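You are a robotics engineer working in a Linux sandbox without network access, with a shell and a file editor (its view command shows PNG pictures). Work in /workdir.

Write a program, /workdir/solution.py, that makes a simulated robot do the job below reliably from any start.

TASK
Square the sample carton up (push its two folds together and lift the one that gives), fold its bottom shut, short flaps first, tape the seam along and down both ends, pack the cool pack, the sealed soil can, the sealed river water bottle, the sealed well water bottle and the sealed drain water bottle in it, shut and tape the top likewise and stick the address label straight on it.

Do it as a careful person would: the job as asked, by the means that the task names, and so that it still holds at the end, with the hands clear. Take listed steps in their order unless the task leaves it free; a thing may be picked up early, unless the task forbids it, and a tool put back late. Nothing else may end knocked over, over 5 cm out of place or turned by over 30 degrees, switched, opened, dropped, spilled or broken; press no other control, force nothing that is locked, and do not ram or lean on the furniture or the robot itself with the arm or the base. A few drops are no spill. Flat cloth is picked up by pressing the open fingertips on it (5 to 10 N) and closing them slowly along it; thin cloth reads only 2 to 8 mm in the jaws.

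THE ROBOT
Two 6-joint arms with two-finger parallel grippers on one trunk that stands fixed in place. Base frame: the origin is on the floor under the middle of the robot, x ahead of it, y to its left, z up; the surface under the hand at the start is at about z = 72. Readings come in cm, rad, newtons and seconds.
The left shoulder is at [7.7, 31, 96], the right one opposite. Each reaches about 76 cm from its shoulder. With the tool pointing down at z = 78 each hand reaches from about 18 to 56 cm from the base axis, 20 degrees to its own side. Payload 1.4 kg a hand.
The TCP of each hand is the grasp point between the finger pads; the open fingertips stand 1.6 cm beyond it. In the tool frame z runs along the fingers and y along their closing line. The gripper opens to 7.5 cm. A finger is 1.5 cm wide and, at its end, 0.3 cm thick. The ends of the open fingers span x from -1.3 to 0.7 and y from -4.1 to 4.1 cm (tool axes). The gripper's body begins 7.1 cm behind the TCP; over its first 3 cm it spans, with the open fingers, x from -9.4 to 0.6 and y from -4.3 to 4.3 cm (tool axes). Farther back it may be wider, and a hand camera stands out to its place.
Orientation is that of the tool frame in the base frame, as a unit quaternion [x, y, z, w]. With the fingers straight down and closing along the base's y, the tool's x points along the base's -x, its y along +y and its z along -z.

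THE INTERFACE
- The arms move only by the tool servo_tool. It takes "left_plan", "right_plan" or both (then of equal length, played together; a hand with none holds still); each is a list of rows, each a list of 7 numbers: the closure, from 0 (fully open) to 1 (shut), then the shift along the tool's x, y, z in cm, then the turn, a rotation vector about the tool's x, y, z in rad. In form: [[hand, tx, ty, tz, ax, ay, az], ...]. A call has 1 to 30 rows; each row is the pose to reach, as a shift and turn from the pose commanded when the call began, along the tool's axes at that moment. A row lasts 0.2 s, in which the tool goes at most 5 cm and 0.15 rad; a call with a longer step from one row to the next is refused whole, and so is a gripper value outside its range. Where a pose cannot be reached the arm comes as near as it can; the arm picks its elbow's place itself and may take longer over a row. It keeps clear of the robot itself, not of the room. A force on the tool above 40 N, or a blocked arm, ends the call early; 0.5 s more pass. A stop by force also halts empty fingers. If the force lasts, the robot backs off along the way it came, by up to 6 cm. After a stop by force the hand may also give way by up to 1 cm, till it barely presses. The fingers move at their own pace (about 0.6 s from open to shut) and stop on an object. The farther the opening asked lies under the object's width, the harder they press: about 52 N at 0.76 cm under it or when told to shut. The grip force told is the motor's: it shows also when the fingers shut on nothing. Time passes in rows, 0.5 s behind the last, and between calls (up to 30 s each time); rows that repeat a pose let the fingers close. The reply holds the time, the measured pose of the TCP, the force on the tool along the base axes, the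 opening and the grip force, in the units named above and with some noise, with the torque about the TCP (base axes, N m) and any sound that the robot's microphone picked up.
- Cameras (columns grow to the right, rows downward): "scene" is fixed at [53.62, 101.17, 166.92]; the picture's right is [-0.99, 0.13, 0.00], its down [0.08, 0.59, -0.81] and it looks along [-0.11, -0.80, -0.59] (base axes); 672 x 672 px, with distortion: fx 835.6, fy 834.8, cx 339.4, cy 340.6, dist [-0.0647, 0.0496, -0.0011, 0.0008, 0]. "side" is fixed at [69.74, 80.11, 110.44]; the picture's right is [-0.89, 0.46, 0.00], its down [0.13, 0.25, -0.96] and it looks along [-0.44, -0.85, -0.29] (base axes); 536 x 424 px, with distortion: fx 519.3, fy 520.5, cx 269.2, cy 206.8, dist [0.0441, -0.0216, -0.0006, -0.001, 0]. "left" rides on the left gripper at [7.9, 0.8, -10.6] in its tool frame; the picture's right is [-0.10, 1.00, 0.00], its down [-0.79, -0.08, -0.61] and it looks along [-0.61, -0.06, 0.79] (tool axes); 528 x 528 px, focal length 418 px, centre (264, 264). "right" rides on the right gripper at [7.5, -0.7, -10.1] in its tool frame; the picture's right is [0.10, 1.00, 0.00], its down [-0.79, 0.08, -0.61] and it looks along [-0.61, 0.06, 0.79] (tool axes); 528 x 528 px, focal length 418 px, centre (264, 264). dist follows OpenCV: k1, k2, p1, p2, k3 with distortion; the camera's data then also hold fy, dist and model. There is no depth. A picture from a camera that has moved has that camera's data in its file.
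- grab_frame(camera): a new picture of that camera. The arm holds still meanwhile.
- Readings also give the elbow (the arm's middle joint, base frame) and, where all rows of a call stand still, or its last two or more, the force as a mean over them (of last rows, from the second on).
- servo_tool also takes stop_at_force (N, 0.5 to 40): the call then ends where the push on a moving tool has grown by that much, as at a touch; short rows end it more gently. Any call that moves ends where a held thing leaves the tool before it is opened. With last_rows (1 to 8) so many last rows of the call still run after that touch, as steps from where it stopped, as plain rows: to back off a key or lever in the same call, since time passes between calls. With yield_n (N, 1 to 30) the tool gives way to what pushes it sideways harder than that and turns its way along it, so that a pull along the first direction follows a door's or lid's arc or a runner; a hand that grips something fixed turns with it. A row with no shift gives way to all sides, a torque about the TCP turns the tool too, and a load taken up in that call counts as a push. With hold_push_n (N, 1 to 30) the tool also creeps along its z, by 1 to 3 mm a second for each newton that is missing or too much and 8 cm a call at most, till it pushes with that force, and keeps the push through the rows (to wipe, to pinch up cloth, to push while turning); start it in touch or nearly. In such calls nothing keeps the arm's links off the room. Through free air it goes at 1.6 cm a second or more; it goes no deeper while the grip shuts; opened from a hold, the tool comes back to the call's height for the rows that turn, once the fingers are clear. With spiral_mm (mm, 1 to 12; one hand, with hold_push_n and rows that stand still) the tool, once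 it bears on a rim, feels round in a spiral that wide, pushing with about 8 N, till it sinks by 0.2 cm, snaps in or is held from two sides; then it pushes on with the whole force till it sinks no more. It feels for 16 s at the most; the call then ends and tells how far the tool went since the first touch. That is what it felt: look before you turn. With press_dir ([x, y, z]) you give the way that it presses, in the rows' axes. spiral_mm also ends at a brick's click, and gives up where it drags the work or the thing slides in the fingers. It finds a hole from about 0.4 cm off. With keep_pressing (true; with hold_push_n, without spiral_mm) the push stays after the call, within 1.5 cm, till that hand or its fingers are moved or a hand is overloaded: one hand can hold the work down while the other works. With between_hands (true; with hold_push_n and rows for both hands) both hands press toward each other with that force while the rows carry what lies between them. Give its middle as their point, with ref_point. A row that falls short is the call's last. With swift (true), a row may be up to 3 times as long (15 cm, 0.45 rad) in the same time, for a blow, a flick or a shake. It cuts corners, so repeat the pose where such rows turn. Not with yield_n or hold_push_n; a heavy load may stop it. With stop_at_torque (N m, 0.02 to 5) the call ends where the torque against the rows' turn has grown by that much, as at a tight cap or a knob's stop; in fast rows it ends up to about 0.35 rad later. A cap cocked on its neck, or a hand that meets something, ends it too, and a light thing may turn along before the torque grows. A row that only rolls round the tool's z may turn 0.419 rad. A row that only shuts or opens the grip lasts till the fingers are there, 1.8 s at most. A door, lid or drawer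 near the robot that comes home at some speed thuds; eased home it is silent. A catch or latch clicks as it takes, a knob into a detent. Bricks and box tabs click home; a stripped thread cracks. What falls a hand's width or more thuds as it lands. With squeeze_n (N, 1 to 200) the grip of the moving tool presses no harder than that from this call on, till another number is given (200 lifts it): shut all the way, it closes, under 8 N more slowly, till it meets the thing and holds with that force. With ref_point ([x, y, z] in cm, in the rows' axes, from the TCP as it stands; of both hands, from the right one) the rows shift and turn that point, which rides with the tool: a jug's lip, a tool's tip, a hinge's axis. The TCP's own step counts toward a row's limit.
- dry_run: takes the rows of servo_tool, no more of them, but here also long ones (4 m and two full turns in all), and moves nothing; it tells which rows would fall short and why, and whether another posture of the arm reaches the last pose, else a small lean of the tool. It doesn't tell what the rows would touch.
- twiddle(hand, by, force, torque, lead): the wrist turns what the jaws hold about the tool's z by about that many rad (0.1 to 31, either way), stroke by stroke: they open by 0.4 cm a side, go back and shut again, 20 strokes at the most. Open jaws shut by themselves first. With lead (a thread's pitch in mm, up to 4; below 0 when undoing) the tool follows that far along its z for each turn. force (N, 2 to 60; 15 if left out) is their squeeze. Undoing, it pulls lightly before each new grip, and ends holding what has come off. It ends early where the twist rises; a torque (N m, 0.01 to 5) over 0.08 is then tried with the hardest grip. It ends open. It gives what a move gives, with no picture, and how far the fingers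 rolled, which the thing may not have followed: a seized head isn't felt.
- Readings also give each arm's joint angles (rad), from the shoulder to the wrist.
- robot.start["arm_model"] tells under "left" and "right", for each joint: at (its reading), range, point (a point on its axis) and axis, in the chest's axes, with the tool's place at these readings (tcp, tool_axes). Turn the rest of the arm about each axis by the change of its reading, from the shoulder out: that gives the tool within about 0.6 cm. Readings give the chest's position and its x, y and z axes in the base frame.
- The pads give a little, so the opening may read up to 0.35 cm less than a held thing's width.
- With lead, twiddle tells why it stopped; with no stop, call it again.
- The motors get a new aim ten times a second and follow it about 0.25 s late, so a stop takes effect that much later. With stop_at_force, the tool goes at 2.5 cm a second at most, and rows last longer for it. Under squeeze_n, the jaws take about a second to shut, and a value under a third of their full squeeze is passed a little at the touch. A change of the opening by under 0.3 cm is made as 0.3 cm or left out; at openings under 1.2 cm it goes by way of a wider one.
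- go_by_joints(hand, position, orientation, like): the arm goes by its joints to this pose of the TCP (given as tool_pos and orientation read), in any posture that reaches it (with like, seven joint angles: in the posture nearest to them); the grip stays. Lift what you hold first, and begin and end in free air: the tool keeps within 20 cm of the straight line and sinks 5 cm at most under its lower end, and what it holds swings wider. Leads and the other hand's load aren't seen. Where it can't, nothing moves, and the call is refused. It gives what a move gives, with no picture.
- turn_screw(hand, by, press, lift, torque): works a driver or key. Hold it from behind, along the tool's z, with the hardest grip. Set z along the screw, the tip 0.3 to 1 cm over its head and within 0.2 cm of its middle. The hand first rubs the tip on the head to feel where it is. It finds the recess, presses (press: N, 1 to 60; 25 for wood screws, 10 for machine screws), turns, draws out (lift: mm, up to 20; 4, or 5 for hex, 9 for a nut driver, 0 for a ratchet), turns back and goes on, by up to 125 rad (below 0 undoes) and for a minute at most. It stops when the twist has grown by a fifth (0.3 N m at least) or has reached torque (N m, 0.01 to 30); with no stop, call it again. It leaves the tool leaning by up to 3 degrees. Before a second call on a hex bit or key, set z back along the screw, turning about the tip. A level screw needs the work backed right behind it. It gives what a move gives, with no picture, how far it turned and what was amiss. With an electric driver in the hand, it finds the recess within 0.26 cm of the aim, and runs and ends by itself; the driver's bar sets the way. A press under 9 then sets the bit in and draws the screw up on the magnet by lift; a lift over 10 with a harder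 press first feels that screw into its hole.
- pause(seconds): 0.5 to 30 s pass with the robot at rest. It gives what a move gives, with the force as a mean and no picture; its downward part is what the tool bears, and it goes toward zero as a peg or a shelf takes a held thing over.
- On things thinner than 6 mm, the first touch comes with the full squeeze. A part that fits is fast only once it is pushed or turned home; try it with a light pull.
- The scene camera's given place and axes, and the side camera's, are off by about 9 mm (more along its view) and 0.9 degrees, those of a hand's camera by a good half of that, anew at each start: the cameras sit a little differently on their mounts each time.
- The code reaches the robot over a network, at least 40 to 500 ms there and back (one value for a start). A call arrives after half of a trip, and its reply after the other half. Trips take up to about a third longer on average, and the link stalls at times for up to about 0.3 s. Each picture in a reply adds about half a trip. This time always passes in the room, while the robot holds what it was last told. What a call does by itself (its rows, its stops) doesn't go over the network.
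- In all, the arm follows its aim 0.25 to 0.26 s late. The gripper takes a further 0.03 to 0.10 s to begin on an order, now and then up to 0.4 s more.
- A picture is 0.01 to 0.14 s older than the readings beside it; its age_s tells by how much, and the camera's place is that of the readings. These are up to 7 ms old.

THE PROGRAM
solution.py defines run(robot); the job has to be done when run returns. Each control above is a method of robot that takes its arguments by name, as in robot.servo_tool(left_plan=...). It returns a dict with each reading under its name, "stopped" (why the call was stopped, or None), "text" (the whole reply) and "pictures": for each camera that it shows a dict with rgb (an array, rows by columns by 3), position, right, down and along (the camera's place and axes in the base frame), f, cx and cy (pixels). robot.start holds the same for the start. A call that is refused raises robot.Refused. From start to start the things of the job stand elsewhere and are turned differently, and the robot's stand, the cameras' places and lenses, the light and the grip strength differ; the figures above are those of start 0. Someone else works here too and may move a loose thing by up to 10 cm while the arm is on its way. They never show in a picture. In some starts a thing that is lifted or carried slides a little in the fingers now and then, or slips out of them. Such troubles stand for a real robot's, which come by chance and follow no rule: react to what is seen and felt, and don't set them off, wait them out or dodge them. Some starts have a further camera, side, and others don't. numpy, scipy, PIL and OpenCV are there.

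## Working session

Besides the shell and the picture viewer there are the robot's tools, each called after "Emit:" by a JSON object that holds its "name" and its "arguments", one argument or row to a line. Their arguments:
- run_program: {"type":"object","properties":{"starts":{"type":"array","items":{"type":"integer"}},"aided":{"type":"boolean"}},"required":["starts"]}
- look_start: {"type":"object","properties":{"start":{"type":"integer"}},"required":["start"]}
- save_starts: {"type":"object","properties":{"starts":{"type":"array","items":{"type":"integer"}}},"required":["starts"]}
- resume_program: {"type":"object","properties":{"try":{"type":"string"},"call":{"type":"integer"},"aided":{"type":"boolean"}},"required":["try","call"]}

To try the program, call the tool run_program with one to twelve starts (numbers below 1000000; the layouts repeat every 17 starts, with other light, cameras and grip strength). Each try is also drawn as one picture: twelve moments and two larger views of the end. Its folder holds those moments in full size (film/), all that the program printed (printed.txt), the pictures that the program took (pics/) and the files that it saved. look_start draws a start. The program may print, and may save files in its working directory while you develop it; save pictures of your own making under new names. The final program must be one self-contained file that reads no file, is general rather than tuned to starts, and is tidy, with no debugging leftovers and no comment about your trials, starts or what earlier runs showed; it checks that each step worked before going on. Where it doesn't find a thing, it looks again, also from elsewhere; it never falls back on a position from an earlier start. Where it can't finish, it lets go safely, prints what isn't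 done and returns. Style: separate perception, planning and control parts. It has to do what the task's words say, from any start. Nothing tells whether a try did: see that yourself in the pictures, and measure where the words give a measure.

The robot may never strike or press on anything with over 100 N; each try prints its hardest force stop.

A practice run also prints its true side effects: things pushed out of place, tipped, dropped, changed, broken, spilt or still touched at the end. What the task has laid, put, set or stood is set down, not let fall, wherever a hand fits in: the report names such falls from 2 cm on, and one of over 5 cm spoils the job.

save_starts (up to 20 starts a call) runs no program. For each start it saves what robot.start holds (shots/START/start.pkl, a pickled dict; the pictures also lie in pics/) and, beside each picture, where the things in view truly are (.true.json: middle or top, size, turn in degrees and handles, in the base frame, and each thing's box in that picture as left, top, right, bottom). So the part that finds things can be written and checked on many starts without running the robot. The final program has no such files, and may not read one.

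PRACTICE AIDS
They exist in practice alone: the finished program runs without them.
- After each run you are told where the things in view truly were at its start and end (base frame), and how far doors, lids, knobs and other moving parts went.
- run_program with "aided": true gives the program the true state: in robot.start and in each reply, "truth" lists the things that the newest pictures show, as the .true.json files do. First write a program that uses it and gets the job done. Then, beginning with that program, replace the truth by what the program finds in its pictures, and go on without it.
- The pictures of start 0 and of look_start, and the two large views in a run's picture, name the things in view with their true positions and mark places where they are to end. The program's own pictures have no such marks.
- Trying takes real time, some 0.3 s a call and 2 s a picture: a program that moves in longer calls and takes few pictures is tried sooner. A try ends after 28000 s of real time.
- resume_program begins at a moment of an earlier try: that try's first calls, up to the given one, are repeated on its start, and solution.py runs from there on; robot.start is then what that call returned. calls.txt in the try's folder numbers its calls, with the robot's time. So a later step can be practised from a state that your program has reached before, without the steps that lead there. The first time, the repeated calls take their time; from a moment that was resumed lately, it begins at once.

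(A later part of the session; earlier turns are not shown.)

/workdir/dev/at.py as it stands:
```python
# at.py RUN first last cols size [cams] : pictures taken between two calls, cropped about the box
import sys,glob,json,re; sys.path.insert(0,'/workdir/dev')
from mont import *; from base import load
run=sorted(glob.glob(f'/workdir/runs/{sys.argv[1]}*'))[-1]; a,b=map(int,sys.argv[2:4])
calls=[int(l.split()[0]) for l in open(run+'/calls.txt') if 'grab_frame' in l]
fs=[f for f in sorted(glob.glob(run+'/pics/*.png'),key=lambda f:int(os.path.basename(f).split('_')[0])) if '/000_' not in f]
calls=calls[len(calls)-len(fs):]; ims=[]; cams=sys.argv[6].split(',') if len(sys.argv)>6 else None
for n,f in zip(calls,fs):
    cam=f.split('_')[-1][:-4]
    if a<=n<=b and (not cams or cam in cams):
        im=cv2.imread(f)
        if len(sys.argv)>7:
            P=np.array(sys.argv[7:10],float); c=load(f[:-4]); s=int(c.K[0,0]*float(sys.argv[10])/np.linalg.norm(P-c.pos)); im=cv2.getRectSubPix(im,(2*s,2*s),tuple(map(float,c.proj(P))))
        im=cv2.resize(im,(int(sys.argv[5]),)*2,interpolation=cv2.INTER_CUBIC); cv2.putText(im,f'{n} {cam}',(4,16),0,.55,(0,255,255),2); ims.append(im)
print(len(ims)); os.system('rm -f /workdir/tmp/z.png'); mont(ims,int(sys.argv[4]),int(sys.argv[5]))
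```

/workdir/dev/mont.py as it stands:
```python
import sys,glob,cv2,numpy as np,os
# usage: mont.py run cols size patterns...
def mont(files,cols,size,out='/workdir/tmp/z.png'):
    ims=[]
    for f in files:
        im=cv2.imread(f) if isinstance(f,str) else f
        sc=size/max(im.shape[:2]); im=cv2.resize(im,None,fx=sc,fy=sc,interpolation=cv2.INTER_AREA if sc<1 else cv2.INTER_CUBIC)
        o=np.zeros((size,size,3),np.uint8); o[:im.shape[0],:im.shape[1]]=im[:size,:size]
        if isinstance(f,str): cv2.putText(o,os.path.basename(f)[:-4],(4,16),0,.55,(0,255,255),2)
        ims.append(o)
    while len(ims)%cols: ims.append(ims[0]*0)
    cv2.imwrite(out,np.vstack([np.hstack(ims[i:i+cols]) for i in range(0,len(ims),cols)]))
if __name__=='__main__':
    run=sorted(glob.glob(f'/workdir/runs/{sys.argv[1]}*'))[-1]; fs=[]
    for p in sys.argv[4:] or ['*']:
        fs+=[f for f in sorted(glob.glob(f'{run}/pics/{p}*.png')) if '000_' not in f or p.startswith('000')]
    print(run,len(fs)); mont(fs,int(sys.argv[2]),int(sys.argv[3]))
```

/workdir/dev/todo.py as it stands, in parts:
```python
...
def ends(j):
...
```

Emit:
{"name": "run_program", "arguments": {
  "starts": [176,178,179,180,182,184,186,187,188,190],
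  "aided": false
}}

```text
start 176: the program ran to its end; ended at 2044 s after 874 calls; force stops 0; side effects: none; picture: runs/154_start176/film.png
truly, at the start (base frame, cm): sample carton middle [51.9, -13.0, 72.2], turned -142.0 degrees; cool pack middle [50.3, 12.7, 73.2], turned 96.0 degrees; sample carton inside top [49.2, -9.5, 80.3], turned -142.0 degrees; sealed soil can middle [62.2, 18.0, 73.6], turned 123.0 degrees; sealed river water bottle middle [63.3, 3.5, 75.8], turned 104.0 degrees; sealed well water bottle middle [73.2, 6.0, 75.8], turned 29.0 degrees; sealed drain water bottle middle [73.4, 21.7, 75.8], turned -78.0 degrees; address label middle [77.9, -6.7, 79.5], turned -158.0 degrees; sample carton back bottom flap middle [33.7, -15.8, 73.1], turned to 0.0 degrees (shut 90.0, open 0.0); sample carton right bottom flap middle [31.2, -18.3, 72.5], turned to -0.0 degrees (shut 90.0, open 0.0); sample carton back wall middle [39.4, -22.9, 73.1], turned to 178.0 degrees (shut 90.0, open 0.0); sample carton front bottom flap middle [46.3, -5.9, 72.2], turned to 0.0 degrees (shut 90.0, open 0.0); sample carton left bottom flap middle [49.3, -4.0, 72.8], turned to 0.0 degrees (shut 90.0, open 0.0); sample carton back top flap middle [45.1, -30.1, 73.1], turned to 0.0 degrees (shut 90.0, open 0.0); sample carton left wall middle [54.7, -10.8, 72.8], turned to 2.0 degrees (shut 90.0, open 0.0); sample carton front top flap middle [57.6, -20.2, 72.2], turned to 0.0 degrees (shut 90.0, open 0.0)
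truly, at the end (base frame, cm): sample carton middle [46.6, -12.1, 77.2], turned -59.0 degrees; cool pack middle [40.5, -16.3, 73.9], turned -57.0 degrees; sample carton inside top [39.6, -16.3, 72.8], turned -59.0 degrees; sealed soil can middle [39.8, -16.5, 76.7], turned -176.0 degrees; sealed river water bottle middle [35.2, -8.4, 76.5], turned -158.0 degrees; sealed well water bottle middle [43.9, -24.8, 76.5], turned -98.0 degrees; sealed drain water bottle middle [34.9, -19.1, 76.1], turned 74.0 degrees; address label middle [42.2, -14.8, 82.5], turned -150.0 degrees; carton leaflet middle [46.1, -56.6, 85.3], turned -138.0 degrees; red tape gun middle [17.6, -44.1, 74.9], turned -35.0 degrees; sample carton right top flap middle [43.5, -22.8, 81.9], turned to 90.0 degrees (shut 90.0, open 0.0); sample carton right wall middle [45.6, -26.3, 77.2], turned to 89.9 degrees (shut 90.0, open 0.0); sample carton back top flap middle [36.1, -18.4, 82.3], turned to 89.9 degrees (shut 90.0, open 0.0)
truly, parts that move: sample carton back bottom flap turns from 90 (shut) to 0 (open) degrees: 0 at the start, -5.2 to 90.3 on the way, 90 at the end; sample carton right bottom flap turns from 90 (shut) to 0 (open) degrees: -0 at the start, -2.4 to 115.3 on the way, 89.7 at the end; sample carton back wall turns from 90 (shut) to 0 (open) degrees: 178 at the start, 65.6 to 178 on the way, 90.1 at the end; sample carton front bottom flap turns from 90 (shut) to 0 (open) degrees: 0 at the start, -6.2 to 90.3 on the way, 90 at the end; sample carton left bottom flap turns from 90 (shut) to 0 (open) degrees: 0 at the start, 0 to 138 on the way, 89.7 at the end; sample carton back top flap turns from 90 (shut) to 0 (open) degrees: 0 at the start, 0 to 90.3 on the way, 89.9 at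 the end; sample carton left wall turns from 90 (shut) to 0 (open) degrees: 2 at the start, 2 to 114.4 on the way, 89.9 at the end; sample carton front top flap turns from 90 (shut) to 0 (open) degrees: 0 at the start, -35.4 to 90.3 on the way, 90.3 at the end
Setback while trying to tape the bottom: the tape does not hold
The carton is packed, taped and labelled.

start 178: the program ran to its end; ended at 1747 s after 724 calls; force stops 0; side effects: none; picture: runs/154_start178/film.png
truly, at the start (base frame, cm): sample carton middle [33.1, -17.5, 72.2], turned -135.0 degrees; cool pack middle [44.6, -4.0, 73.2], turned -26.0 degrees; sample carton inside top [29.9, -14.4, 80.3], turned -135.0 degrees; sealed soil can middle [56.5, 21.6, 73.6], turned -83.0 degrees; sealed river water bottle middle [69.4, 1.2, 75.8], turned -135.0 degrees; sealed well water bottle middle [52.5, -15.4, 75.8], turned 141.0 degrees; sealed drain water bottle middle [66.1, 10.2, 75.8], turned -12.0 degrees; address label middle [61.7, -6.6, 79.5], turned -135.0 degrees; sample carton left top flap middle [41.8, -21.2, 72.8], turned to 0.0 degrees (shut 90.0, open 0.0); sample carton front top flap middle [39.5, -24.0, 72.2], turned to 0.0 degrees (shut 90.0, open 0.0); sample carton left wall middle [35.6, -15.1, 72.8], turned to 2.0 degrees (shut 90.0, open 0.0); sample carton back top flap middle [28.2, -35.3, 73.1], turned to 0.0 degrees (shut 90.0, open 0.0); sample carton back wall middle [21.8, -28.8, 73.1], turned to 178.0 degrees (shut 90.0, open 0.0); sample carton left bottom flap middle [29.4, -8.9, 72.8], turned to 0.0 degrees (shut 90.0, open 0.0); sample carton front bottom flap middle [26.6, -11.1, 72.2], turned to 0.0 degrees (shut 90.0, open 0.0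); sample carton back bottom flap middle [15.3, -22.4, 73.1], turned to 0.0 degrees (shut 90.0, open 0.0)
truly, at the end (base frame, cm): sample carton middle [48.8, -10.9, 77.2], turned -61.0 degrees; cool pack middle [42.6, -15.3, 73.9], turned -61.0 degrees; sample carton inside top [41.6, -14.9, 72.8], turned -61.0 degrees; sealed soil can middle [42.1, -15.2, 76.7], turned 177.0 degrees; sealed river water bottle middle [37.0, -7.1, 76.5], turned -38.0 degrees; sealed well water bottle middle [45.7, -23.1, 76.5], turned 82.0 degrees; sealed drain water bottle middle [37.6, -17.3, 76.1], turned 154.0 degrees; address label middle [44.8, -12.5, 82.5], turned -150.0 degrees; carton leaflet middle [31.6, -64.1, 85.3], turned -135.0 degrees; sample carton right top flap middle [45.3, -21.6, 81.9], turned to 89.9 degrees (shut 90.0, open 0.0)
truly, parts that move: sample carton left top flap turns from 90 (shut) to 0 (open) degrees: 0 at the start, 0 to 106.1 on the way, 89.9 at the end; sample carton front top flap turns from 90 (shut) to 0 (open) degrees: 0 at the start, -5.9 to 90.3 on the way, 90.2 at the end; sample carton left wall turns from 90 (shut) to 0 (open) degrees: 2 at the start, 2 to 119.7 on the way, 89.8 at the end; sample carton back top flap turns from 90 (shut) to 0 (open) degrees: 0 at the start, -0.2 to 90.3 on the way, 89.8 at the end; sample carton back wall turns from 90 (shut) to 0 (open) degrees: 178 at the start, 60.3 to 178 on the way, 90.2 at the end; sample carton left bottom flap turns from 90 (shut) to 0 (open) degrees: 0 at the start, -1 to 143.5 on the way, 89.7 at the end; sample carton front bottom flap turns from 90 (shut) to 0 (open) degrees: 0 at the start, -3.7 to 90.3 on the way, 90 at the end; sample carton back bottom flap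 turns from 90 (shut) to 0 (open) degrees: 0 at the start, -4.1 to 90.3 on the way, 90 at the end
The carton is packed, taped and labelled.

start 179: the program ran to its end; ended at 1820 s after 702 calls; force stops 0; side effects: none; picture: runs/154_start179/film.png
truly, at the start (base frame, cm): sample carton middle [44.1, 6.8, 72.2], turned -81.0 degrees; cool pack middle [52.5, 51.9, 73.2], turned -161.0 degrees; sample carton inside top [39.7, 6.1, 80.3], turned -81.0 degrees; sealed soil can middle [40.6, 45.8, 73.6], turned -148.0 degrees; sealed river water bottle middle [35.0, 25.3, 75.8], turned 110.0 degrees; sealed well water bottle middle [45.4, 22.9, 75.8], turned 15.0 degrees; sealed drain water bottle middle [31.4, 45.3, 75.8], turned -11.0 degrees; address label middle [58.7, 37.9, 79.5], turned -81.0 degrees; sample carton front bottom flap middle [35.1, 5.3, 72.2], turned to 0.0 degrees (shut 90.0, open 0.0); sample carton left bottom flap middle [34.9, 8.8, 72.8], turned to 0.0 degrees (shut 90.0, open 0.0); sample carton back bottom flap middle [37.7, -10.5, 73.1], turned to 0.0 degrees (shut 90.0, open 0.0); sample carton right bottom flap middle [38.6, -13.9, 72.5], turned to -0.0 degrees (shut 90.0, open 0.0); sample carton left wall middle [43.5, 10.2, 72.8], turned to 2.0 degrees (shut 90.0, open 0.0); sample carton back wall middle [46.7, -9.0, 73.1], turned to 178.0 degrees (shut 90.0, open 0.0); sample carton right wall middle [47.2, -12.5, 72.5], turned to 2.0 degrees (shut 90.0, open 0.0); sample carton left top flap middle [52.2, 11.6, 72.8], turned to 0.0 degrees (shut 90.0, open 0.0)
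truly, at the end (base frame, cm): sample carton middle [50.1, -10.6, 77.2], turned -59.0 degrees; cool pack middle [43.0, -14.2, 73.9], turned 122.0 degrees; sample carton inside top [43.1, -14.8, 72.8], turned -59.0 degrees; sealed soil can middle [43.0, -15.0, 76.7], turned -147.0 degrees; sealed river water bottle middle [37.8, -6.9, 76.5], turned 90.0 degrees; sealed well water bottle middle [47.4, -22.9, 76.5], turned -6.0 degrees; sealed drain water bottle middle [38.2, -17.5, 76.1], turned -120.0 degrees; address label middle [46.8, -13.5, 82.5], turned -147.0 degrees; collection vial middle [37.8, -68.5, 77.3], turned -90.0 degrees; collection vial middle [37.8, -72.5, 77.3], turned -90.0 degrees; sample carton right top flap middle [47.1, -21.4, 81.9], turned to 89.8 degrees (shut 90.0, open 0.0); red tape gun middle [48.3, -34.1, 74.9], turned 7.0 degrees; collection vial middle [37.8, -76.5, 77.3], turned -90.0 degrees; sample carton back top flap middle [39.6, -17.0, 82.3], turned to 89.6 degrees (shut 90.0, open 0.0); sample carton right wall middle [49.2, -24.8, 77.2], turned to 89.8 degrees (shut 90.0, open 0.0)
truly, parts that move: sample carton front bottom flap turns from 90 (shut) to 0 (open) degrees: 0 at the start, -4.2 to 90.3 on the way, 90 at the end; sample carton left bottom flap turns from 90 (shut) to 0 (open) degrees: 0 at the start, 0 to 136.6 on the way, 89.7 at the end; sample carton back bottom flap turns from 90 (shut) to 0 (open) degrees: 0 at the start, -5.6 to 90.3 on the way, 90 at the end; sample carton right bottom flap turns from 90 (shut) to 0 (open) degrees: -0 at the start, -0.8 to 120.9 on the way, 89.7 at the end; sample carton left wall turns from 90 (shut) to 0 (open) degrees: 2 at the start, 2 to 118.2 on the way, 89.8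 at the end; sample carton back wall turns from 90 (shut) to 0 (open) degrees: 178 at the start, 61.8 to 178 on the way, 90.2 at the end; sample carton right wall turns from 90 (shut) to 0 (open) degrees: 2 at the start, 2 to 118.2 on the way, 89.8 at the end; sample carton left top flap turns from 90 (shut) to 0 (open) degrees: 0 at the start, -0.1 to 107.2 on the way, 89.8 at the end
The carton is packed, taped and labelled.

start 180: the program ran to its end; ended at 2043 s after 769 calls; force stops 0; side effects: none; picture: runs/154_start180/film.png
truly, at the start (base frame, cm): sample carton middle [32.7, 1.4, 72.2], turned -129.0 degrees; cool pack middle [57.2, 12.3, 73.2], turned 104.0 degrees; sample carton inside top [29.3, 4.1, 80.3], turned -129.0 degrees; sealed soil can middle [56.0, 30.0, 73.6], turned 163.0 degrees; sealed river water bottle middle [67.8, 25.4, 75.8], turned -154.0 degrees; sealed well water bottle middle [50.9, 24.3, 75.8], turned 56.0 degrees; sealed drain water bottle middle [76.7, 12.3, 75.8], turned 37.0 degrees; address label middle [65.0, -4.1, 79.5], turned -162.0 degrees; sample carton back wall middle [22.7, -11.1, 73.1], turned to 178.0 degrees (shut 90.0, open 0.0); sample carton back bottom flap middle [15.6, -5.4, 73.1], turned to 0.0 degrees (shut 90.0, open 0.0); sample carton back top flap middle [29.8, -16.8, 73.1], turned to 0.0 degrees (shut 90.0, open 0.0); sample carton left wall middle [34.9, 4.1, 72.8], turned to 2.0 degrees (shut 90.0, open 0.0); sample carton front bottom flap middle [25.6, 7.1, 72.2], turned to 0.0 degrees (shut 90.0, open 0.0); sample carton front top flap middle [39.9, -4.4, 72.2], turned to 0.0 degrees (shut 90.0, open 0.0); sample carton left bottom flap middle [28.1,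 9.6, 72.8], turned to 0.0 degrees (shut 90.0, open 0.0); sample carton left top flap middle [41.8, -1.4, 72.8], turned to 0.0 degrees (shut 90.0, open 0.0)
truly, at the end (base frame, cm): sample carton middle [47.6, -4.5, 77.2], turned -50.0 degrees; cool pack middle [41.1, -8.1, 73.9], turned 132.0 degrees; sample carton inside top [41.3, -9.8, 72.8], turned -50.0 degrees; sealed soil can middle [41.7, -9.3, 76.7], turned 134.0 degrees; sealed river water bottle middle [35.6, -2.5, 76.5], turned -86.0 degrees; sealed well water bottle middle [47.3, -16.8, 76.5], turned -73.0 degrees; sealed drain water bottle middle [37.4, -12.9, 76.1], turned -169.0 degrees; address label middle [43.3, -7.6, 82.5], turned -139.0 degrees; carton leaflet middle [36.3, -51.6, 85.3], turned -135.0 degrees
truly, parts that move: sample carton back wall turns from 90 (shut) to 0 (open) degrees: 178 at the start, 57.5 to 178 on the way, 90.1 at the end; sample carton back bottom flap turns from 90 (shut) to 0 (open) degrees: 0 at the start, -3.4 to 90.3 on the way, 90 at the end; sample carton back top flap turns from 90 (shut) to 0 (open) degrees: 0 at the start, -0.4 to 90.3 on the way, 89.8 at the end; sample carton left wall turns from 90 (shut) to 0 (open) degrees: 2 at the start, 2 to 122.5 on the way, 89.9 at the end; sample carton front bottom flap turns from 90 (shut) to 0 (open) degrees: 0 at the start, -5.2 to 90.3 on the way, 90 at the end; sample carton front top flap turns from 90 (shut) to 0 (open) degrees: 0 at the start, -37.3 to 90.3 on the way, 90.3 at the end; sample carton left bottom flap turns from 90 (shut) to 0 (open) degrees: 0 at the start, 0 to 131.1 on the way, 89.7 at the end; sample carton left top flap turns from 90 (shut) to 0 (open) degrees: 0 at the start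, 0 to 108.3 on the way, 90 at the end
Setback while trying to fold the long bottom flaps: a long flap jams against the short ones
The carton is packed, taped and labelled.

start 182: the program ran to its end; ended at 1789 s after 802 calls; force stops 0; side effects: none; picture: runs/154_start182/film.png
truly, at the start (base frame, cm): sample carton middle [40.5, -7.4, 72.2], turned -156.0 degrees; cool pack middle [53.7, 4.9, 73.2], turned -45.0 degrees; sample carton inside top [38.7, -3.3, 80.3], turned -156.0 degrees; sealed soil can middle [57.4, 33.5, 73.6], turned 19.0 degrees; sealed river water bottle middle [62.1, 23.1, 75.8], turned -84.0 degrees; sealed well water bottle middle [43.4, 17.2, 75.8], turned 102.0 degrees; sealed drain water bottle middle [66.7, 16.2, 75.8], turned -12.0 degrees; address label middle [69.5, 0.9, 79.5], turned -128.0 degrees; sample carton back wall middle [25.9, -13.8, 73.1], turned to 178.0 degrees (shut 90.0, open 0.0); sample carton back bottom flap middle [22.2, -5.5, 73.1], turned to 0.0 degrees (shut 90.0, open 0.0); sample carton back top flap middle [29.5, -22.2, 73.1], turned to 0.0 degrees (shut 90.0, open 0.0); sample carton left wall middle [43.7, -6.0, 72.8], turned to 2.0 degrees (shut 90.0, open 0.0); sample carton front bottom flap middle [36.8, 1.0, 72.2], turned to 0.0 degrees (shut 90.0, open 0.0); sample carton front top flap middle [44.2, -15.8, 72.2], turned to 0.0 degrees (shut 90.0, open 0.0); sample carton right bottom flap middle [19.1, -7.3, 72.5], turned to -0.0 degrees (shut 90.0, open 0.0); sample carton left bottom flap middle [40.2, 2.0, 72.8], turned to 0.0 degrees (shut 90.0, open 0.0)
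truly, at the end (base frame, cm): sample carton middle [47.0, -2.6, 77.2], turned -47.0 degrees; cool pack middle [41.1, -7.3, 73.9], turned 135.0 degrees; sample carton inside top [41.1, -8.2, 72.8], turned -47.0 degrees; sealed soil can middle [41.5, -8.4, 76.7], turned -168.0 degrees; sealed river water bottle middle [34.6, -1.9, 76.5], turned -12.0 degrees; sealed well water bottle middle [47.7, -15.1, 76.5], turned 98.0 degrees; sealed drain water bottle middle [37.3, -12.7, 76.1], turned 110.0 degrees; address label middle [43.3, -5.9, 82.5], turned -136.0 degrees; carton leaflet middle [39.5, -49.8, 85.3], turned -135.0 degrees
truly, parts that move: sample carton back wall turns from 90 (shut) to 0 (open) degrees: 178 at the start, 61 to 178 on the way, 90.3 at the end; sample carton back bottom flap turns from 90 (shut) to 0 (open) degrees: 0 at the start, -5.8 to 90.3 on the way, 90 at the end; sample carton back top flap turns from 90 (shut) to 0 (open) degrees: 0 at the start, 0 to 90.3 on the way, 89.8 at the end; sample carton left wall turns from 90 (shut) to 0 (open) degrees: 2 at the start, 2 to 119 on the way, 89.7 at the end; sample carton front bottom flap turns from 90 (shut) to 0 (open) degrees: 0 at the start, -3.8 to 90.3 on the way, 90 at the end; sample carton front top flap turns from 90 (shut) to 0 (open) degrees: 0 at the start, -39.9 to 90.2 on the way, 90.2 at the end; sample carton right bottom flap turns from 90 (shut) to 0 (open) degrees: -0 at the start, -1.2 to 113.1 on the way, 89.7 at the end; sample carton left bottom flap turns from 90 (shut) to 0 (open) degrees: 0 at the start, 0 to 125.1 on the way, 89.7 at the end
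Setback while trying to stand it up: the arm cannot go there
The carton is packed, taped and labelled.

start 184: the program ran to its end; ended at 2163 s after 805 calls; force stops 0; side effects: none; picture: runs/154_start184/film.png
truly, at the start (base frame, cm): sample carton middle [40.2, -4.4, 72.2], turned -128.0 degrees; cool pack middle [51.7, 11.2, 73.2], turned -14.0 degrees; sample carton inside top [36.7, -1.7, 80.3], turned -128.0 degrees; sealed soil can middle [66.8, 9.0, 73.6], turned 129.0 degrees; sealed river water bottle middle [61.5, 3.1, 75.8], turned -127.0 degrees; sealed well water bottle middle [69.4, 21.5, 75.8], turned 56.0 degrees; sealed drain water bottle middle [60.2, 20.8, 75.8], turned -73.0 degrees; address label middle [67.0, -9.7, 79.5], turned -141.0 degrees; sample carton back wall middle [30.3, -17.0, 73.1], turned to 178.0 degrees (shut 90.0, open 0.0); sample carton back bottom flap middle [23.1, -11.4, 73.1], turned to 0.0 degrees (shut 90.0, open 0.0); sample carton front bottom flap middle [33.0, 1.2, 72.2], turned to 0.0 degrees (shut 90.0, open 0.0); sample carton left wall middle [42.3, -1.7, 72.8], turned to 2.0 degrees (shut 90.0, open 0.0); sample carton left bottom flap middle [35.4, 3.7, 72.8], turned to 0.0 degrees (shut 90.0, open 0.0); sample carton back top flap middle [37.5, -22.7, 73.1], turned to 0.0 degrees (shut 90.0, open 0.0); sample carton front top flap middle [47.4, -10.1, 72.2], turned to 0.0 degrees (shut 90.0, open 0.0); sample carton left top flap middle [49.2, -7.1, 72.8], turned to 0.0 degrees (shut 90.0, open 0.0)
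truly, at the end (base frame, cm): sample carton middle [50.5, -11.2, 77.2], turned -61.0 degrees; cool pack middle [43.5, -14.5, 73.9], turned 120.0 degrees; sample carton inside top [43.4, -15.2, 72.8], turned -61.0 degrees; sealed soil can middle [43.7, -15.5, 76.7], turned 50.0 degrees; sealed river water bottle middle [38.8, -6.9, 76.5], turned -124.0 degrees; sealed well water bottle middle [47.8, -23.6, 76.5], turned -65.0 degrees; sealed drain water bottle middle [38.3, -18.5, 76.1], turned 176.0 degrees; address label middle [46.1, -13.2, 82.5], turned -149.0 degrees; carton leaflet middle [46.8, -56.1, 85.3], turned -133.0 degrees; red tape gun middle [14.2, -47.4, 74.9], turned -29.0 degrees; sample carton right top flap middle [47.2, -21.9, 81.9], turned to 90.0 degrees (shut 90.0, open 0.0); sample carton right wall middle [49.1, -25.5, 77.2], turned to 89.8 degrees (shut 90.0, open 0.0); sample carton back top flap middle [39.8, -17.3, 82.3], turned to 89.7 degrees (shut 90.0, open 0.0)
truly, parts that move: sample carton back wall turns from 90 (shut) to 0 (open) degrees: 178 at the start, 59.2 to 178 on the way, 90.2 at the end; sample carton back bottom flap turns from 90 (shut) to 0 (open) degrees: 0 at the start, -6 to 90.3 on the way, 90 at the end; sample carton front bottom flap turns from 90 (shut) to 0 (open) degrees: 0 at the start, -3.9 to 90.3 on the way, 90 at the end; sample carton left wall turns from 90 (shut) to 0 (open) degrees: 2 at the start, 2 to 120.8 on the way, 89.8 at the end; sample carton left bottom flap turns from 90 (shut) to 0 (open) degrees: 0 at the start, 0 to 136.8 on the way, 89.7 at the end; sample carton back top flap turns from 90 (shut) to 0 (open) degrees: 0 at the start, 0 to 90.3 on the way, 89.7 at the end; sample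 carton front top flap turns from 90 (shut) to 0 (open) degrees: 0 at the start, -19.8 to 90.3 on the way, 90.3 at the end; sample carton left top flap turns from 90 (shut) to 0 (open) degrees: 0 at the start, -1.4 to 107.1 on the way, 90 at the end
Trying again: stopped in row 6 (left hand): the held thing left the tool; the commanded pose is now the measured one
Trying again: the soil can is not in the fingers
Trying again: stopped in row 6 (left hand): the held thing left the tool; the commanded pose is now the measured one
The carton is packed, taped and labelled.

start 186: the program ran to its end; ended at 1758 s after 747 calls; force stops 0; side effects: none; picture: runs/154_start186/film.png
truly, at the start (base frame, cm): sample carton middle [32.5, -26.8, 72.2], turned -164.0 degrees; cool pack middle [40.4, -4.4, 73.2], turned -159.0 degrees; sample carton inside top [31.3, -22.5, 80.3], turned -164.0 degrees; sealed soil can middle [58.6, 8.6, 73.6], turned -2.0 degrees; sealed river water bottle middle [53.4, -2.9, 75.8], turned -11.0 degrees; sealed well water bottle middle [48.3, 11.4, 75.8], turned 51.0 degrees; sealed drain water bottle middle [65.2, 0.4, 75.8], turned 105.0 degrees; address label middle [58.2, -15.4, 79.5], turned -120.0 degrees; sample carton left wall middle [35.9, -25.8, 72.8], turned to 2.0 degrees (shut 90.0, open 0.0); sample carton left bottom flap middle [33.6, -17.4, 72.8], turned to 0.0 degrees (shut 90.0, open 0.0); sample carton front bottom flap middle [30.1, -18.0, 72.2], turned to 0.0 degrees (shut 90.0, open 0.0); sample carton left top flap middle [38.3, -34.3, 72.8], turned to 0.0 degrees (shut 90.0, open 0.0); sample carton front top flap middle [35.0, -35.6, 72.2], turned to 0.0 degrees (shut 90.0, open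 0.0); sample carton back wall middle [17.1, -31.1, 73.1], turned to 178.0 degrees (shut 90.0, open 0.0); sample carton back bottom flap middle [14.7, -22.3, 73.1], turned to 0.0 degrees (shut 90.0, open 0.0); sample carton back top flap middle [19.6, -39.9, 73.1], turned to 0.0 degrees (shut 90.0, open 0.0)
truly, at the end (base frame, cm): sample carton middle [47.6, -20.1, 77.2], turned -70.0 degrees; cool pack middle [40.0, -21.6, 73.8], turned -69.0 degrees; sample carton inside top [39.9, -22.8, 72.8], turned -70.0 degrees; sealed soil can middle [38.5, -18.9, 76.7], turned -19.0 degrees; sealed river water bottle middle [36.7, -14.1, 76.5], turned 74.0 degrees; sealed well water bottle middle [40.3, -28.7, 76.5], turned 127.0 degrees; sealed drain water bottle middle [34.0, -24.0, 76.1], turned -43.0 degrees; address label middle [58.3, -15.2, 79.5], turned -122.0 degrees; sample carton right top flap middle [43.8, -34.0, 86.0], turned to 1.4 degrees (shut 90.0, open 0.0); sample carton back top flap middle [32.6, -26.0, 86.4], turned to 3.8 degrees (shut 90.0, open 0.0); carton leaflet middle [31.6, -71.2, 85.3], turned -135.0 degrees; sample carton right wall middle [43.9, -34.1, 77.2], turned to 87.9 degrees (shut 90.0, open 0.0); sample carton front top flap middle [47.6, -20.1, 86.4], turned to -0.5 degrees (shut 90.0, open 0.0); sample carton back wall middle [32.3, -26.1, 77.2], turned to 92.1 degrees (shut 90.0, open 0.0)
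truly, parts that move: sample carton left wall turns from 90 (shut) to 0 (open) degrees: 2 at the start, 2 to 105 on the way, 88 at the end; sample carton left bottom flap turns from 90 (shut) to 0 (open) degrees: 0 at the start, 0 to 118.7 on the way, 89.7 at the end; sample carton front bottom flap turns from 90 (shut) to 0 (open) degrees: 0 at the start, -6.9 to 90.3 on the way, 90 at the end; sample carton left top flap turns from 90 (shut) to 0 (open) degrees: 0 at the start, -0.9 to 2.4 on the way, 1.5 at the end; sample carton front top flap turns from 90 (shut) to 0 (open) degrees: 0 at the start, -0.6 to 3.2 on the way, -0.5 at the end; sample carton back wall turns from 90 (shut) to 0 (open) degrees: 178 at the start, 75 to 178 on the way, 92.1 at the end; sample carton back bottom flap turns from 90 (shut) to 0 (open) degrees: 0 at the start, -5.6 to 90.3 on the way, 89.9 at the end; sample carton back top flap turns from 90 (shut) to 0 (open) degrees: 0 at the start, 0 to 6.1 on the way, 3.8 at the end
Trying again: stopped in row 7 (right hand): the held thing left the tool; the commanded pose is now the measured one
Trying again: the drain water bottle is not in the fingers
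Setback while trying to fold the short top flaps: the fingers have slid off a short flap
Setback while trying to fold the short top flaps: the fingers have slid off a short flap
Setback while trying to fold the short top flaps: the fingers have slid off a short flap
Setback while trying to fold the short top flaps: the fingers have slid off a short flap
Setback while trying to fold the short top flaps: the fingers have slid off a short flap
Setback while trying to fold the short top flaps: the fingers have slid off a short flap
Not done: fold the short top flaps; fold the long top flaps; tape the top; take the label; stick the label on; put the tape gun back

start 187: the program ran to its end; ended at 1763 s after 760 calls; force stops 0; side effects: none; picture: runs/154_start187/film.png
truly, at the start (base frame, cm): sample carton middle [33.1, -17.5, 72.2], turned -135.0 degrees; cool pack middle [42.3, 8.6, 73.2], turned 6.0 degrees; sample carton inside top [29.9, -14.4, 80.3], turned -135.0 degrees; sealed soil can middle [56.1, 17.0, 73.6], turned 168.0 degrees; sealed river water bottle middle [47.8, 19.6, 75.8], turned -160.0 degrees; sealed well water bottle middle [51.8, 4.6, 75.8], turned -162.0 degrees; sealed drain water bottle middle [63.6, 8.0, 75.8], turned 31.0 degrees; address label middle [61.7, -6.6, 79.5], turned -135.0 degrees; sample carton left bottom flap middle [29.4, -8.9, 72.8], turned to 0.0 degrees (shut 90.0, open 0.0); sample carton front bottom flap middle [26.6, -11.1, 72.2], turned to 0.0 degrees (shut 90.0, open 0.0); sample carton left wall middle [35.6, -15.1, 72.8], turned to 2.0 degrees (shut 90.0, open 0.0); sample carton back bottom flap middle [15.3, -22.4, 73.1], turned to 0.0 degrees (shut 90.0, open 0.0); sample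 carton back wall middle [21.8, -28.8, 73.1], turned to 178.0 degrees (shut 90.0, open 0.0); sample carton right bottom flap middle [13.1, -25.1, 72.5], turned to -0.0 degrees (shut 90.0, open 0.0); sample carton left top flap middle [41.8, -21.2, 72.8], turned to 0.0 degrees (shut 90.0, open 0.0); sample carton front top flap middle [39.5, -24.0, 72.2], turned to 0.0 degrees (shut 90.0, open 0.0)
truly, at the end (base frame, cm): sample carton middle [48.1, -10.7, 77.2], turned -58.0 degrees; cool pack middle [41.8, -14.9, 73.9], turned -56.0 degrees; sample carton inside top [41.2, -15.1, 72.8], turned -58.0 degrees; sealed soil can middle [40.9, -14.7, 76.7], turned -49.0 degrees; sealed river water bottle middle [35.9, -7.4, 76.5], turned -18.0 degrees; sealed well water bottle middle [45.9, -23.3, 76.5], turned -71.0 degrees; sealed drain water bottle middle [36.2, -18.5, 76.1], turned -160.0 degrees; address label middle [43.5, -12.9, 82.5], turned -145.0 degrees; carton leaflet middle [31.6, -64.1, 85.3], turned -135.0 degrees; sample carton right top flap middle [45.3, -21.5, 81.9], turned to 90.0 degrees (shut 90.0, open 0.0)
truly, parts that move: sample carton left bottom flap turns from 90 (shut) to 0 (open) degrees: 0 at the start, 0 to 133.8 on the way, 89.7 at the end; sample carton front bottom flap turns from 90 (shut) to 0 (open) degrees: 0 at the start, -4.6 to 90.3 on the way, 90 at the end; sample carton left wall turns from 90 (shut) to 0 (open) degrees: 2 at the start, 2 to 120 on the way, 89.8 at the end; sample carton back bottom flap turns from 90 (shut) to 0 (open) degrees: 0 at the start, -1.6 to 90.3 on the way, 90 at the end; sample carton back wall turns from 90 (shut) to 0 (open) degrees: 178 at the start, 60.1 to 178 on the way, 90.2 at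 the end; sample carton right bottom flap turns from 90 (shut) to 0 (open) degrees: -0 at the start, -0.6 to 112.2 on the way, 89.7 at the end; sample carton left top flap turns from 90 (shut) to 0 (open) degrees: 0 at the start, 0 to 109 on the way, 90 at the end; sample carton front top flap turns from 90 (shut) to 0 (open) degrees: 0 at the start, -29.4 to 90.3 on the way, 90.3 at the end
Trying again: the river water bottle is not in the fingers
The carton is packed, taped and labelled.

start 188: the program ran to its end; ended at 1841 s after 790 calls; force stops 0; side effects: none; picture: runs/154_start188/film.png
truly, at the start (base frame, cm): sample carton middle [25.0, -15.9, 72.2], turned -125.0 degrees; cool pack middle [39.7, 9.2, 73.2], turned 52.0 degrees; sample carton inside top [21.4, -13.4, 80.3], turned -125.0 degrees; sealed soil can middle [53.3, 19.9, 73.6], turned -119.0 degrees; sealed river water bottle middle [32.0, 12.6, 75.8], turned 25.0 degrees; sealed well water bottle middle [35.2, -3.2, 75.8], turned 62.0 degrees; sealed drain water bottle middle [46.5, -6.7, 75.8], turned 28.0 degrees; address label middle [50.0, 6.5, 79.5], turned -146.0 degrees; sample carton left top flap middle [34.2, -18.0, 72.8], turned to 0.0 degrees (shut 90.0, open 0.0); sample carton front top flap middle [32.6, -21.1, 72.2], turned to 0.0 degrees (shut 90.0, open 0.0); sample carton left wall middle [27.0, -13.0, 72.8], turned to 2.0 degrees (shut 90.0, open 0.0); sample carton back top flap middle [23.5, -34.3, 73.1], turned to 0.0 degrees (shut 90.0, open 0.0); sample carton back wall middle [15.9, -29.1, 73.1], turned to 178.0 degrees (shut 90.0, open 0.0); sample carton left bottom flap middle [19.8, -8.1, 72.8], turned to 0.0 degrees (shut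 90.0, open 0.0); sample carton front bottom flap middle [17.5, -10.7, 72.2], turned to 0.0 degrees (shut 90.0, open 0.0); sample carton back bottom flap middle [8.4, -23.9, 73.1], turned to 0.0 degrees (shut 90.0, open 0.0)
truly, at the end (base frame, cm): sample carton middle [47.3, -8.8, 77.2], turned -63.0 degrees; cool pack middle [39.7, -12.0, 73.9], turned 118.0 degrees; sealed soil can middle [40.0, -12.8, 76.7], turned -1.0 degrees; sealed river water bottle middle [35.5, -5.1, 76.5], turned 161.0 degrees; sealed well water bottle middle [43.4, -21.4, 76.5], turned 46.0 degrees; sealed drain water bottle middle [35.5, -14.7, 76.1], turned 157.0 degrees; address label middle [43.1, -10.8, 82.6], turned -151.0 degrees; carton leaflet middle [28.6, -58.8, 85.3], turned -135.0 degrees; sample carton right top flap middle [43.5, -19.3, 81.9], turned to 89.8 degrees (shut 90.0, open 0.0)
truly, parts that move: sample carton left top flap turns from 90 (shut) to 0 (open) degrees: 0 at the start, 0 to 107.1 on the way, 89.8 at the end; sample carton front top flap turns from 90 (shut) to 0 (open) degrees: 0 at the start, -29.2 to 90.1 on the way, 90.1 at the end; sample carton left wall turns from 90 (shut) to 0 (open) degrees: 2 at the start, 2 to 89.9 on the way, 89.7 at the end; sample carton back top flap turns from 90 (shut) to 0 (open) degrees: 0 at the start, -0.9 to 90.3 on the way, 89.7 at the end; sample carton back wall turns from 90 (shut) to 0 (open) degrees: 178 at the start, 90.1 to 178 on the way, 90.3 at the end; sample carton left bottom flap turns from 90 (shut) to 0 (open) degrees: 0 at the start, 0 to 114.6 on the way, 89.7 at the end; sample carton front bottom flap turns from 90 (shut) to 0 (open) degrees: 0 at the start, -6.2 to 90.3 on the way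, 90 at the end; sample carton back bottom flap turns from 90 (shut) to 0 (open) degrees: 0 at the start, -3.1 to 90.3 on the way, 90 at the end
The carton is packed, taped and labelled.

start 190: the program ran to its end; ended at 1816 s after 797 calls; force stops 0; side effects: none; picture: runs/154_start190/film.png
truly, at the start (base frame, cm): sample carton middle [24.7, -11.0, 72.2], turned -143.0 degrees; cool pack middle [38.9, 5.0, 73.2], turned 77.0 degrees; sample carton inside top [22.0, -7.4, 80.3], turned -143.0 degrees; sealed soil can middle [51.6, 17.6, 73.6], turned -55.0 degrees; sealed river water bottle middle [50.0, -3.5, 75.8], turned 24.0 degrees; sealed well water bottle middle [56.8, 5.3, 75.8], turned -70.0 degrees; sealed drain water bottle middle [64.6, 8.0, 75.8], turned -101.0 degrees; address label middle [56.8, -11.4, 79.5], turned -133.0 degrees; sample carton left top flap middle [32.7, -15.9, 72.8], turned to 0.0 degrees (shut 90.0, open 0.0); sample carton left bottom flap middle [22.2, -1.9, 72.8], turned to 0.0 degrees (shut 90.0, open 0.0); sample carton front top flap middle [30.1, -18.3, 72.2], turned to 0.0 degrees (shut 90.0, open 0.0); sample carton left wall middle [27.5, -8.9, 72.8], turned to 2.0 degrees (shut 90.0, open 0.0); sample carton front bottom flap middle [19.2, -3.7, 72.2], turned to 0.0 degrees (shut 90.0, open 0.0); sample carton back top flap middle [17.3, -27.9, 73.1], turned to 0.0 degrees (shut 90.0, open 0.0); sample carton back wall middle [11.8, -20.6, 73.1], turned to 178.0 degrees (shut 90.0, open 0.0); sample carton back bottom flap middle [6.4, -13.3, 73.1], turned to 0.0 degrees (shut 90.0, open 0.0)
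truly, at the end (base frame, cm): sample carton middle [45.9, -12.0, 77.2], turned -57.0 degrees; cool pack middle [39.2, -15.5, 73.9], turned 125.0 degrees; sealed river water bottle middle [34.0, -8.9, 76.5], turned -132.0 degrees; sealed well water bottle middle [44.0, -24.3, 76.5], turned -148.0 degrees; sealed drain water bottle middle [34.4, -19.8, 76.1], turned 55.0 degrees; address label middle [42.1, -13.8, 82.5], turned -145.0 degrees; carton leaflet middle [28.0, -60.6, 85.3], turned -135.0 degrees; sample carton right top flap middle [43.3, -22.9, 81.9], turned to 89.9 degrees (shut 90.0, open 0.0); sample carton back top flap middle [35.6, -18.8, 82.3], turned to 89.8 degrees (shut 90.0, open 0.0); sample carton right wall middle [45.5, -26.3, 77.2], turned to 89.8 degrees (shut 90.0, open 0.0)
truly, parts that move: sample carton left top flap turns from 90 (shut) to 0 (open) degrees: 0 at the start, -1.4 to 108.6 on the way, 89.9 at the end; sample carton left bottom flap turns from 90 (shut) to 0 (open) degrees: 0 at the start, 0 to 144.2 on the way, 89.7 at the end; sample carton front top flap turns from 90 (shut) to 0 (open) degrees: 0 at the start, -32.9 to 90.3 on the way, 90.2 at the end; sample carton left wall turns from 90 (shut) to 0 (open) degrees: 2 at the start, 2 to 114.2 on the way, 89.8 at the end; sample carton front bottom flap turns from 90 (shut) to 0 (open) degrees: 0 at the start, -5.9 to 90.3 on the way, 90 at the end; sample carton back top flap turns from 90 (shut) to 0 (open) degrees: 0 at the start, -1.7 to 90.3 on the way, 89.8 at the end; sample carton back wall turns from 90 (shut) to 0 (open) degrees: 178 at the start, 65.8 to 178 on the way, 90.2 at the end; sample carton back bottom flap turns from 90 (shut) to 0 (open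) degrees: 0 at the start, -1.2 to 90.3 on the way, 90 at the end
Setback while trying to fold the long bottom flaps: a long flap jams against the short ones
Trying again: stopped in row 6 (left hand): the held thing left the tool; the commanded pose is now the measured one
Setback while trying to put the tape gun back: the tape gun is not where it was
The carton is packed, taped and labelled.
```

```bash
cd /workdir; cmp solution.py runs/154_start190/solution.py && echo same; python3 - <<'EOF'
import cv2,glob,numpy as np,os
rows=[]
for s in (176,178,179,180,182,184,187,188,190,186):
    im=cv2.imread(f'runs/154_start{s}/film.png')[600:1000,120:520].copy()
    cv2.putText(im,str(s),(5,25),0,0.9,(0,0,255),2); rows.append(im)
top=np.vstack([np.hstack(rows[:5]),np.hstack(rows[5:])])
ex=[]
for s in (190,186):
    fs=sorted(glob.glob(f'runs/154_start{s}/film/*'))
    fs=[f for f in fs if 'end' not in os.path.basename(f)] or fs
    print(s,[os.path.basename(f) for f in fs])
cv2.imwrite('tmp/ends.png',top)
EOF
python3 dev/at.py 154_start190 560 680 8 230; cp tmp/z.png tmp/z190.png; python3 dev/at.py 154_start186 560 650 8 230
```

```text
same
190 ['00_0s.png', '01_271s.png', '02_652s.png', '03_958s.png', '04_1133s.png', '05_1362s.png', '06_1470s.png', '07_1642s.png', '08_1665s.png', '09_1746s.png', '10_1774s.png', '11_1816s.png']
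186 ['00_0s.png', '01_121s.png', '02_433s.png', '03_610s.png', '04_893s.png', '05_1085s.png', '06_1183s.png', '07_1292s.png', '08_1450s.png', '09_1528s.png', '10_1670s.png', '11_1758s.png']
22
14
```

View /workdir/tmp/ends.png

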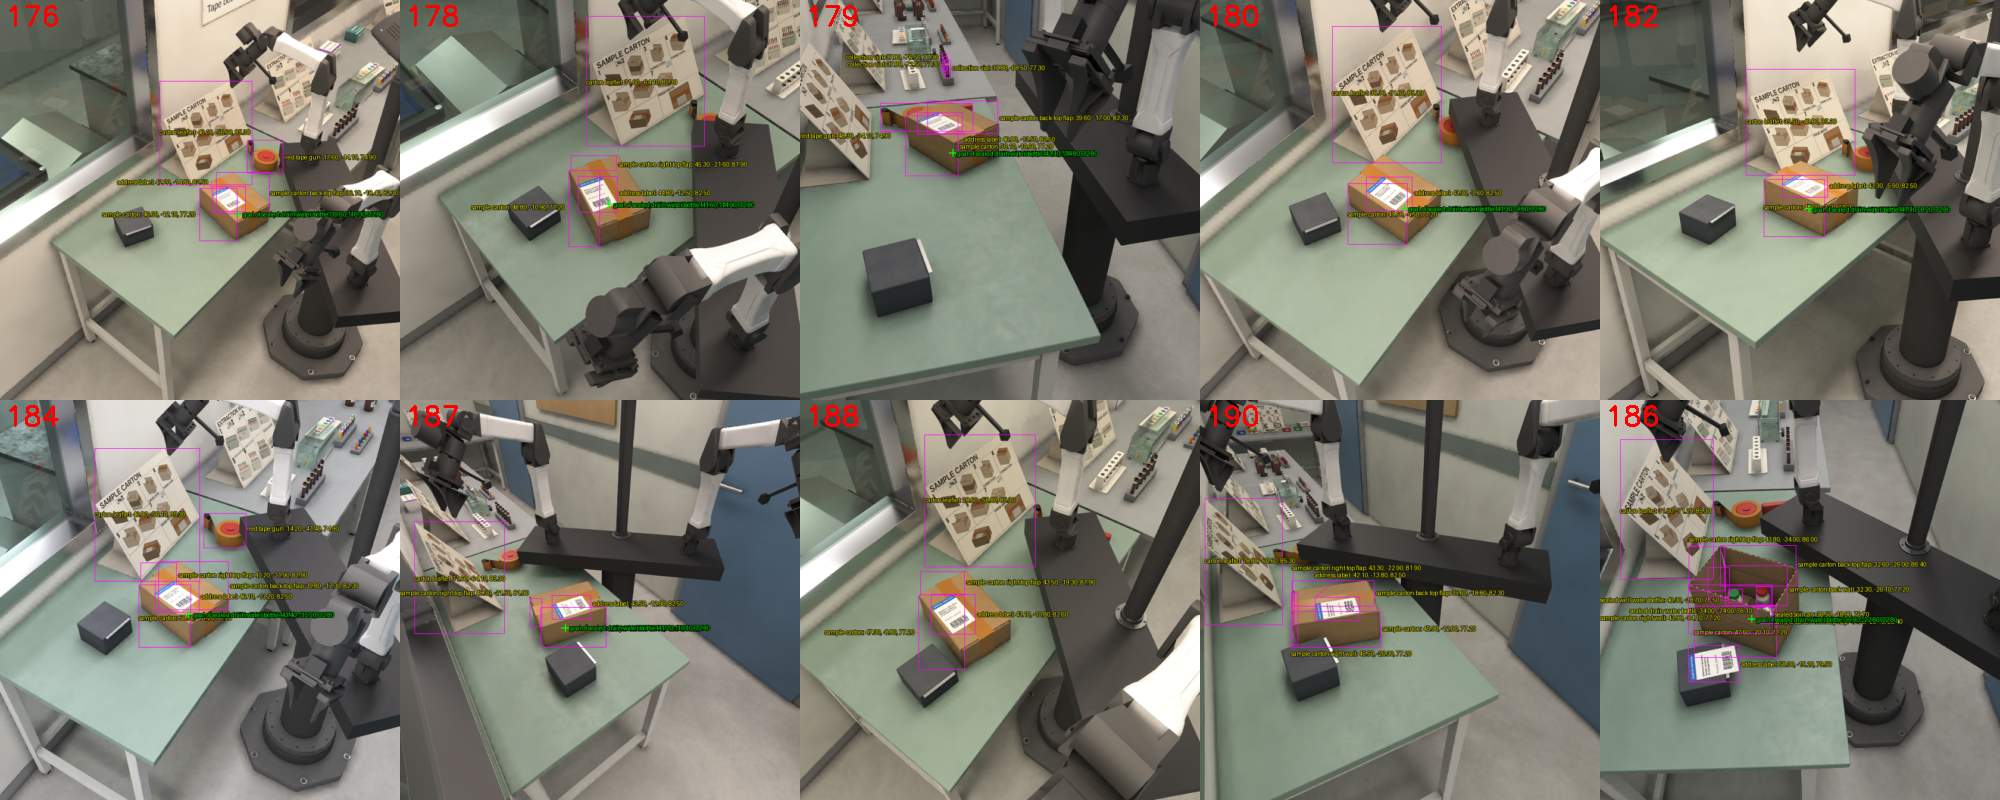

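View /workdir/tmp/z190.png

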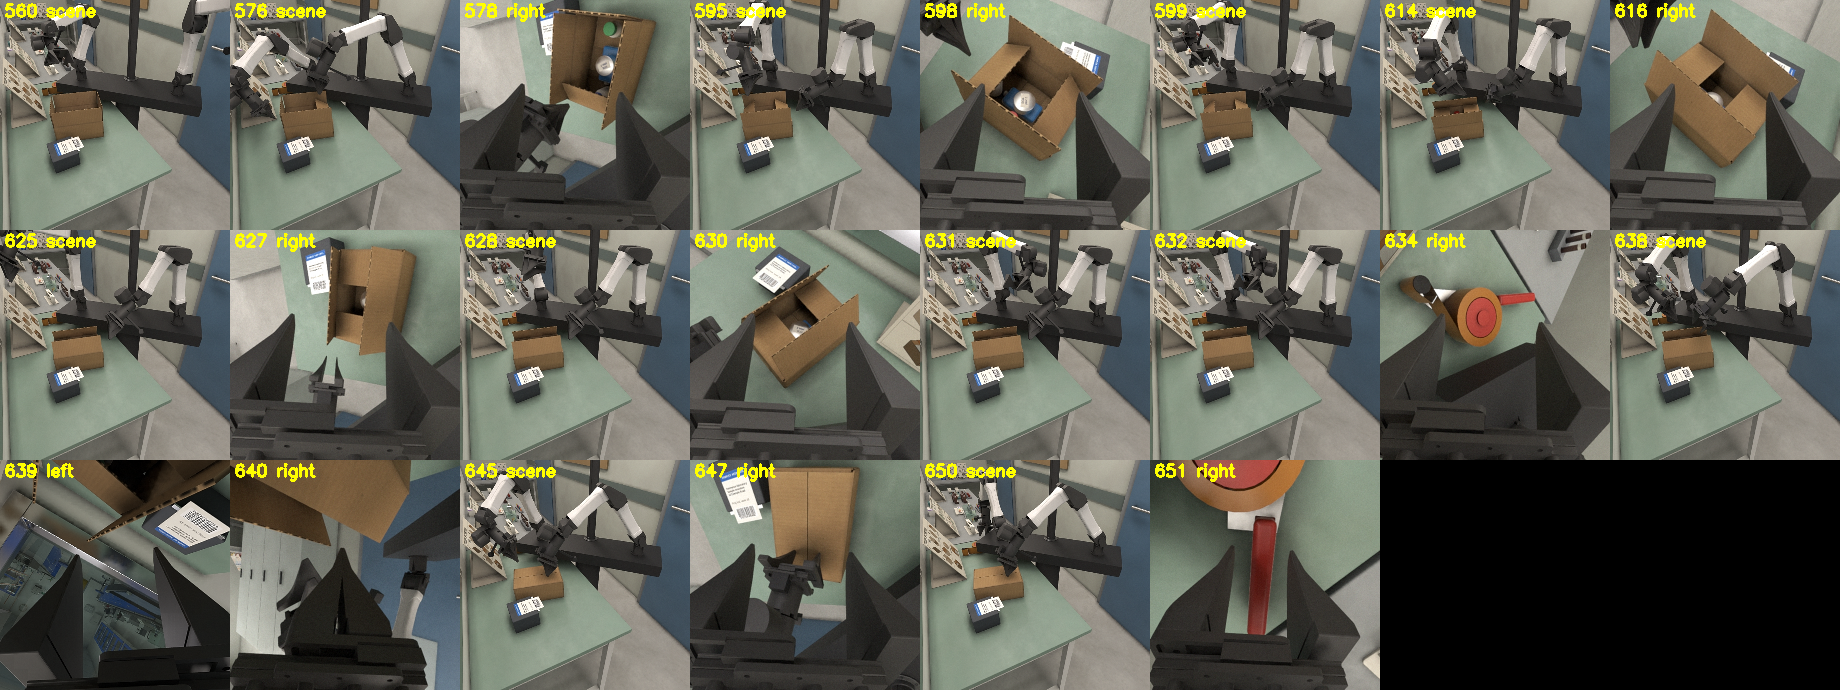

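View /workdir/tmp/z.png

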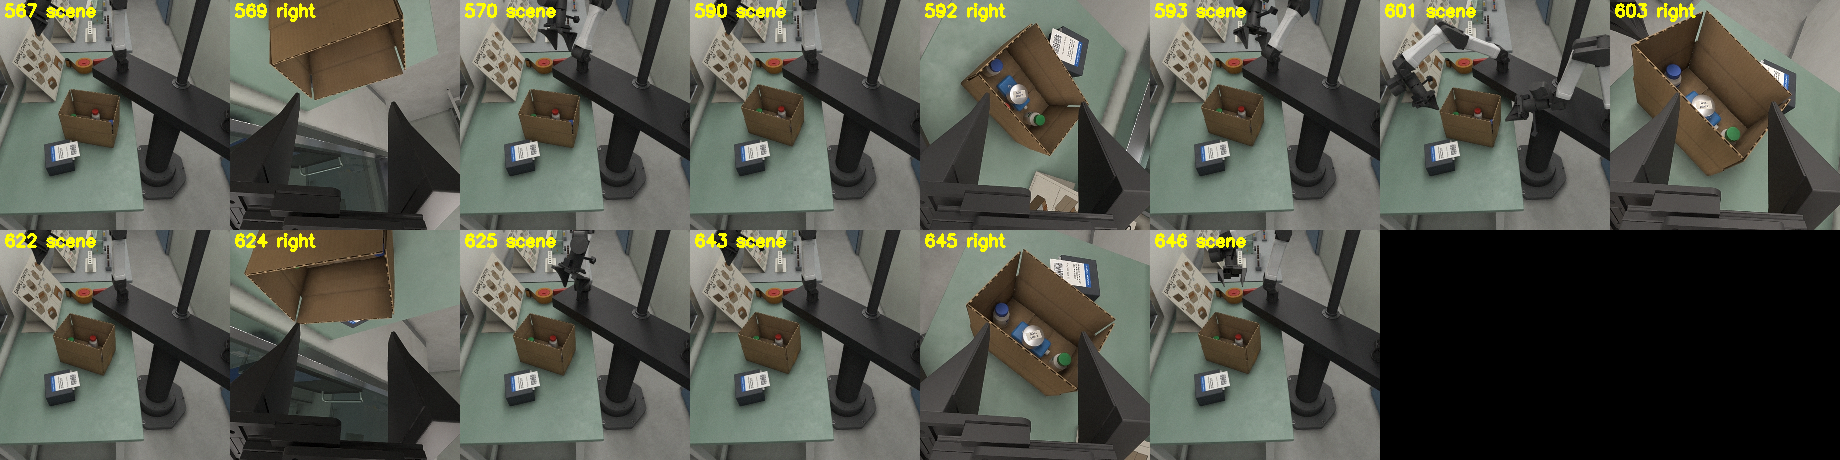

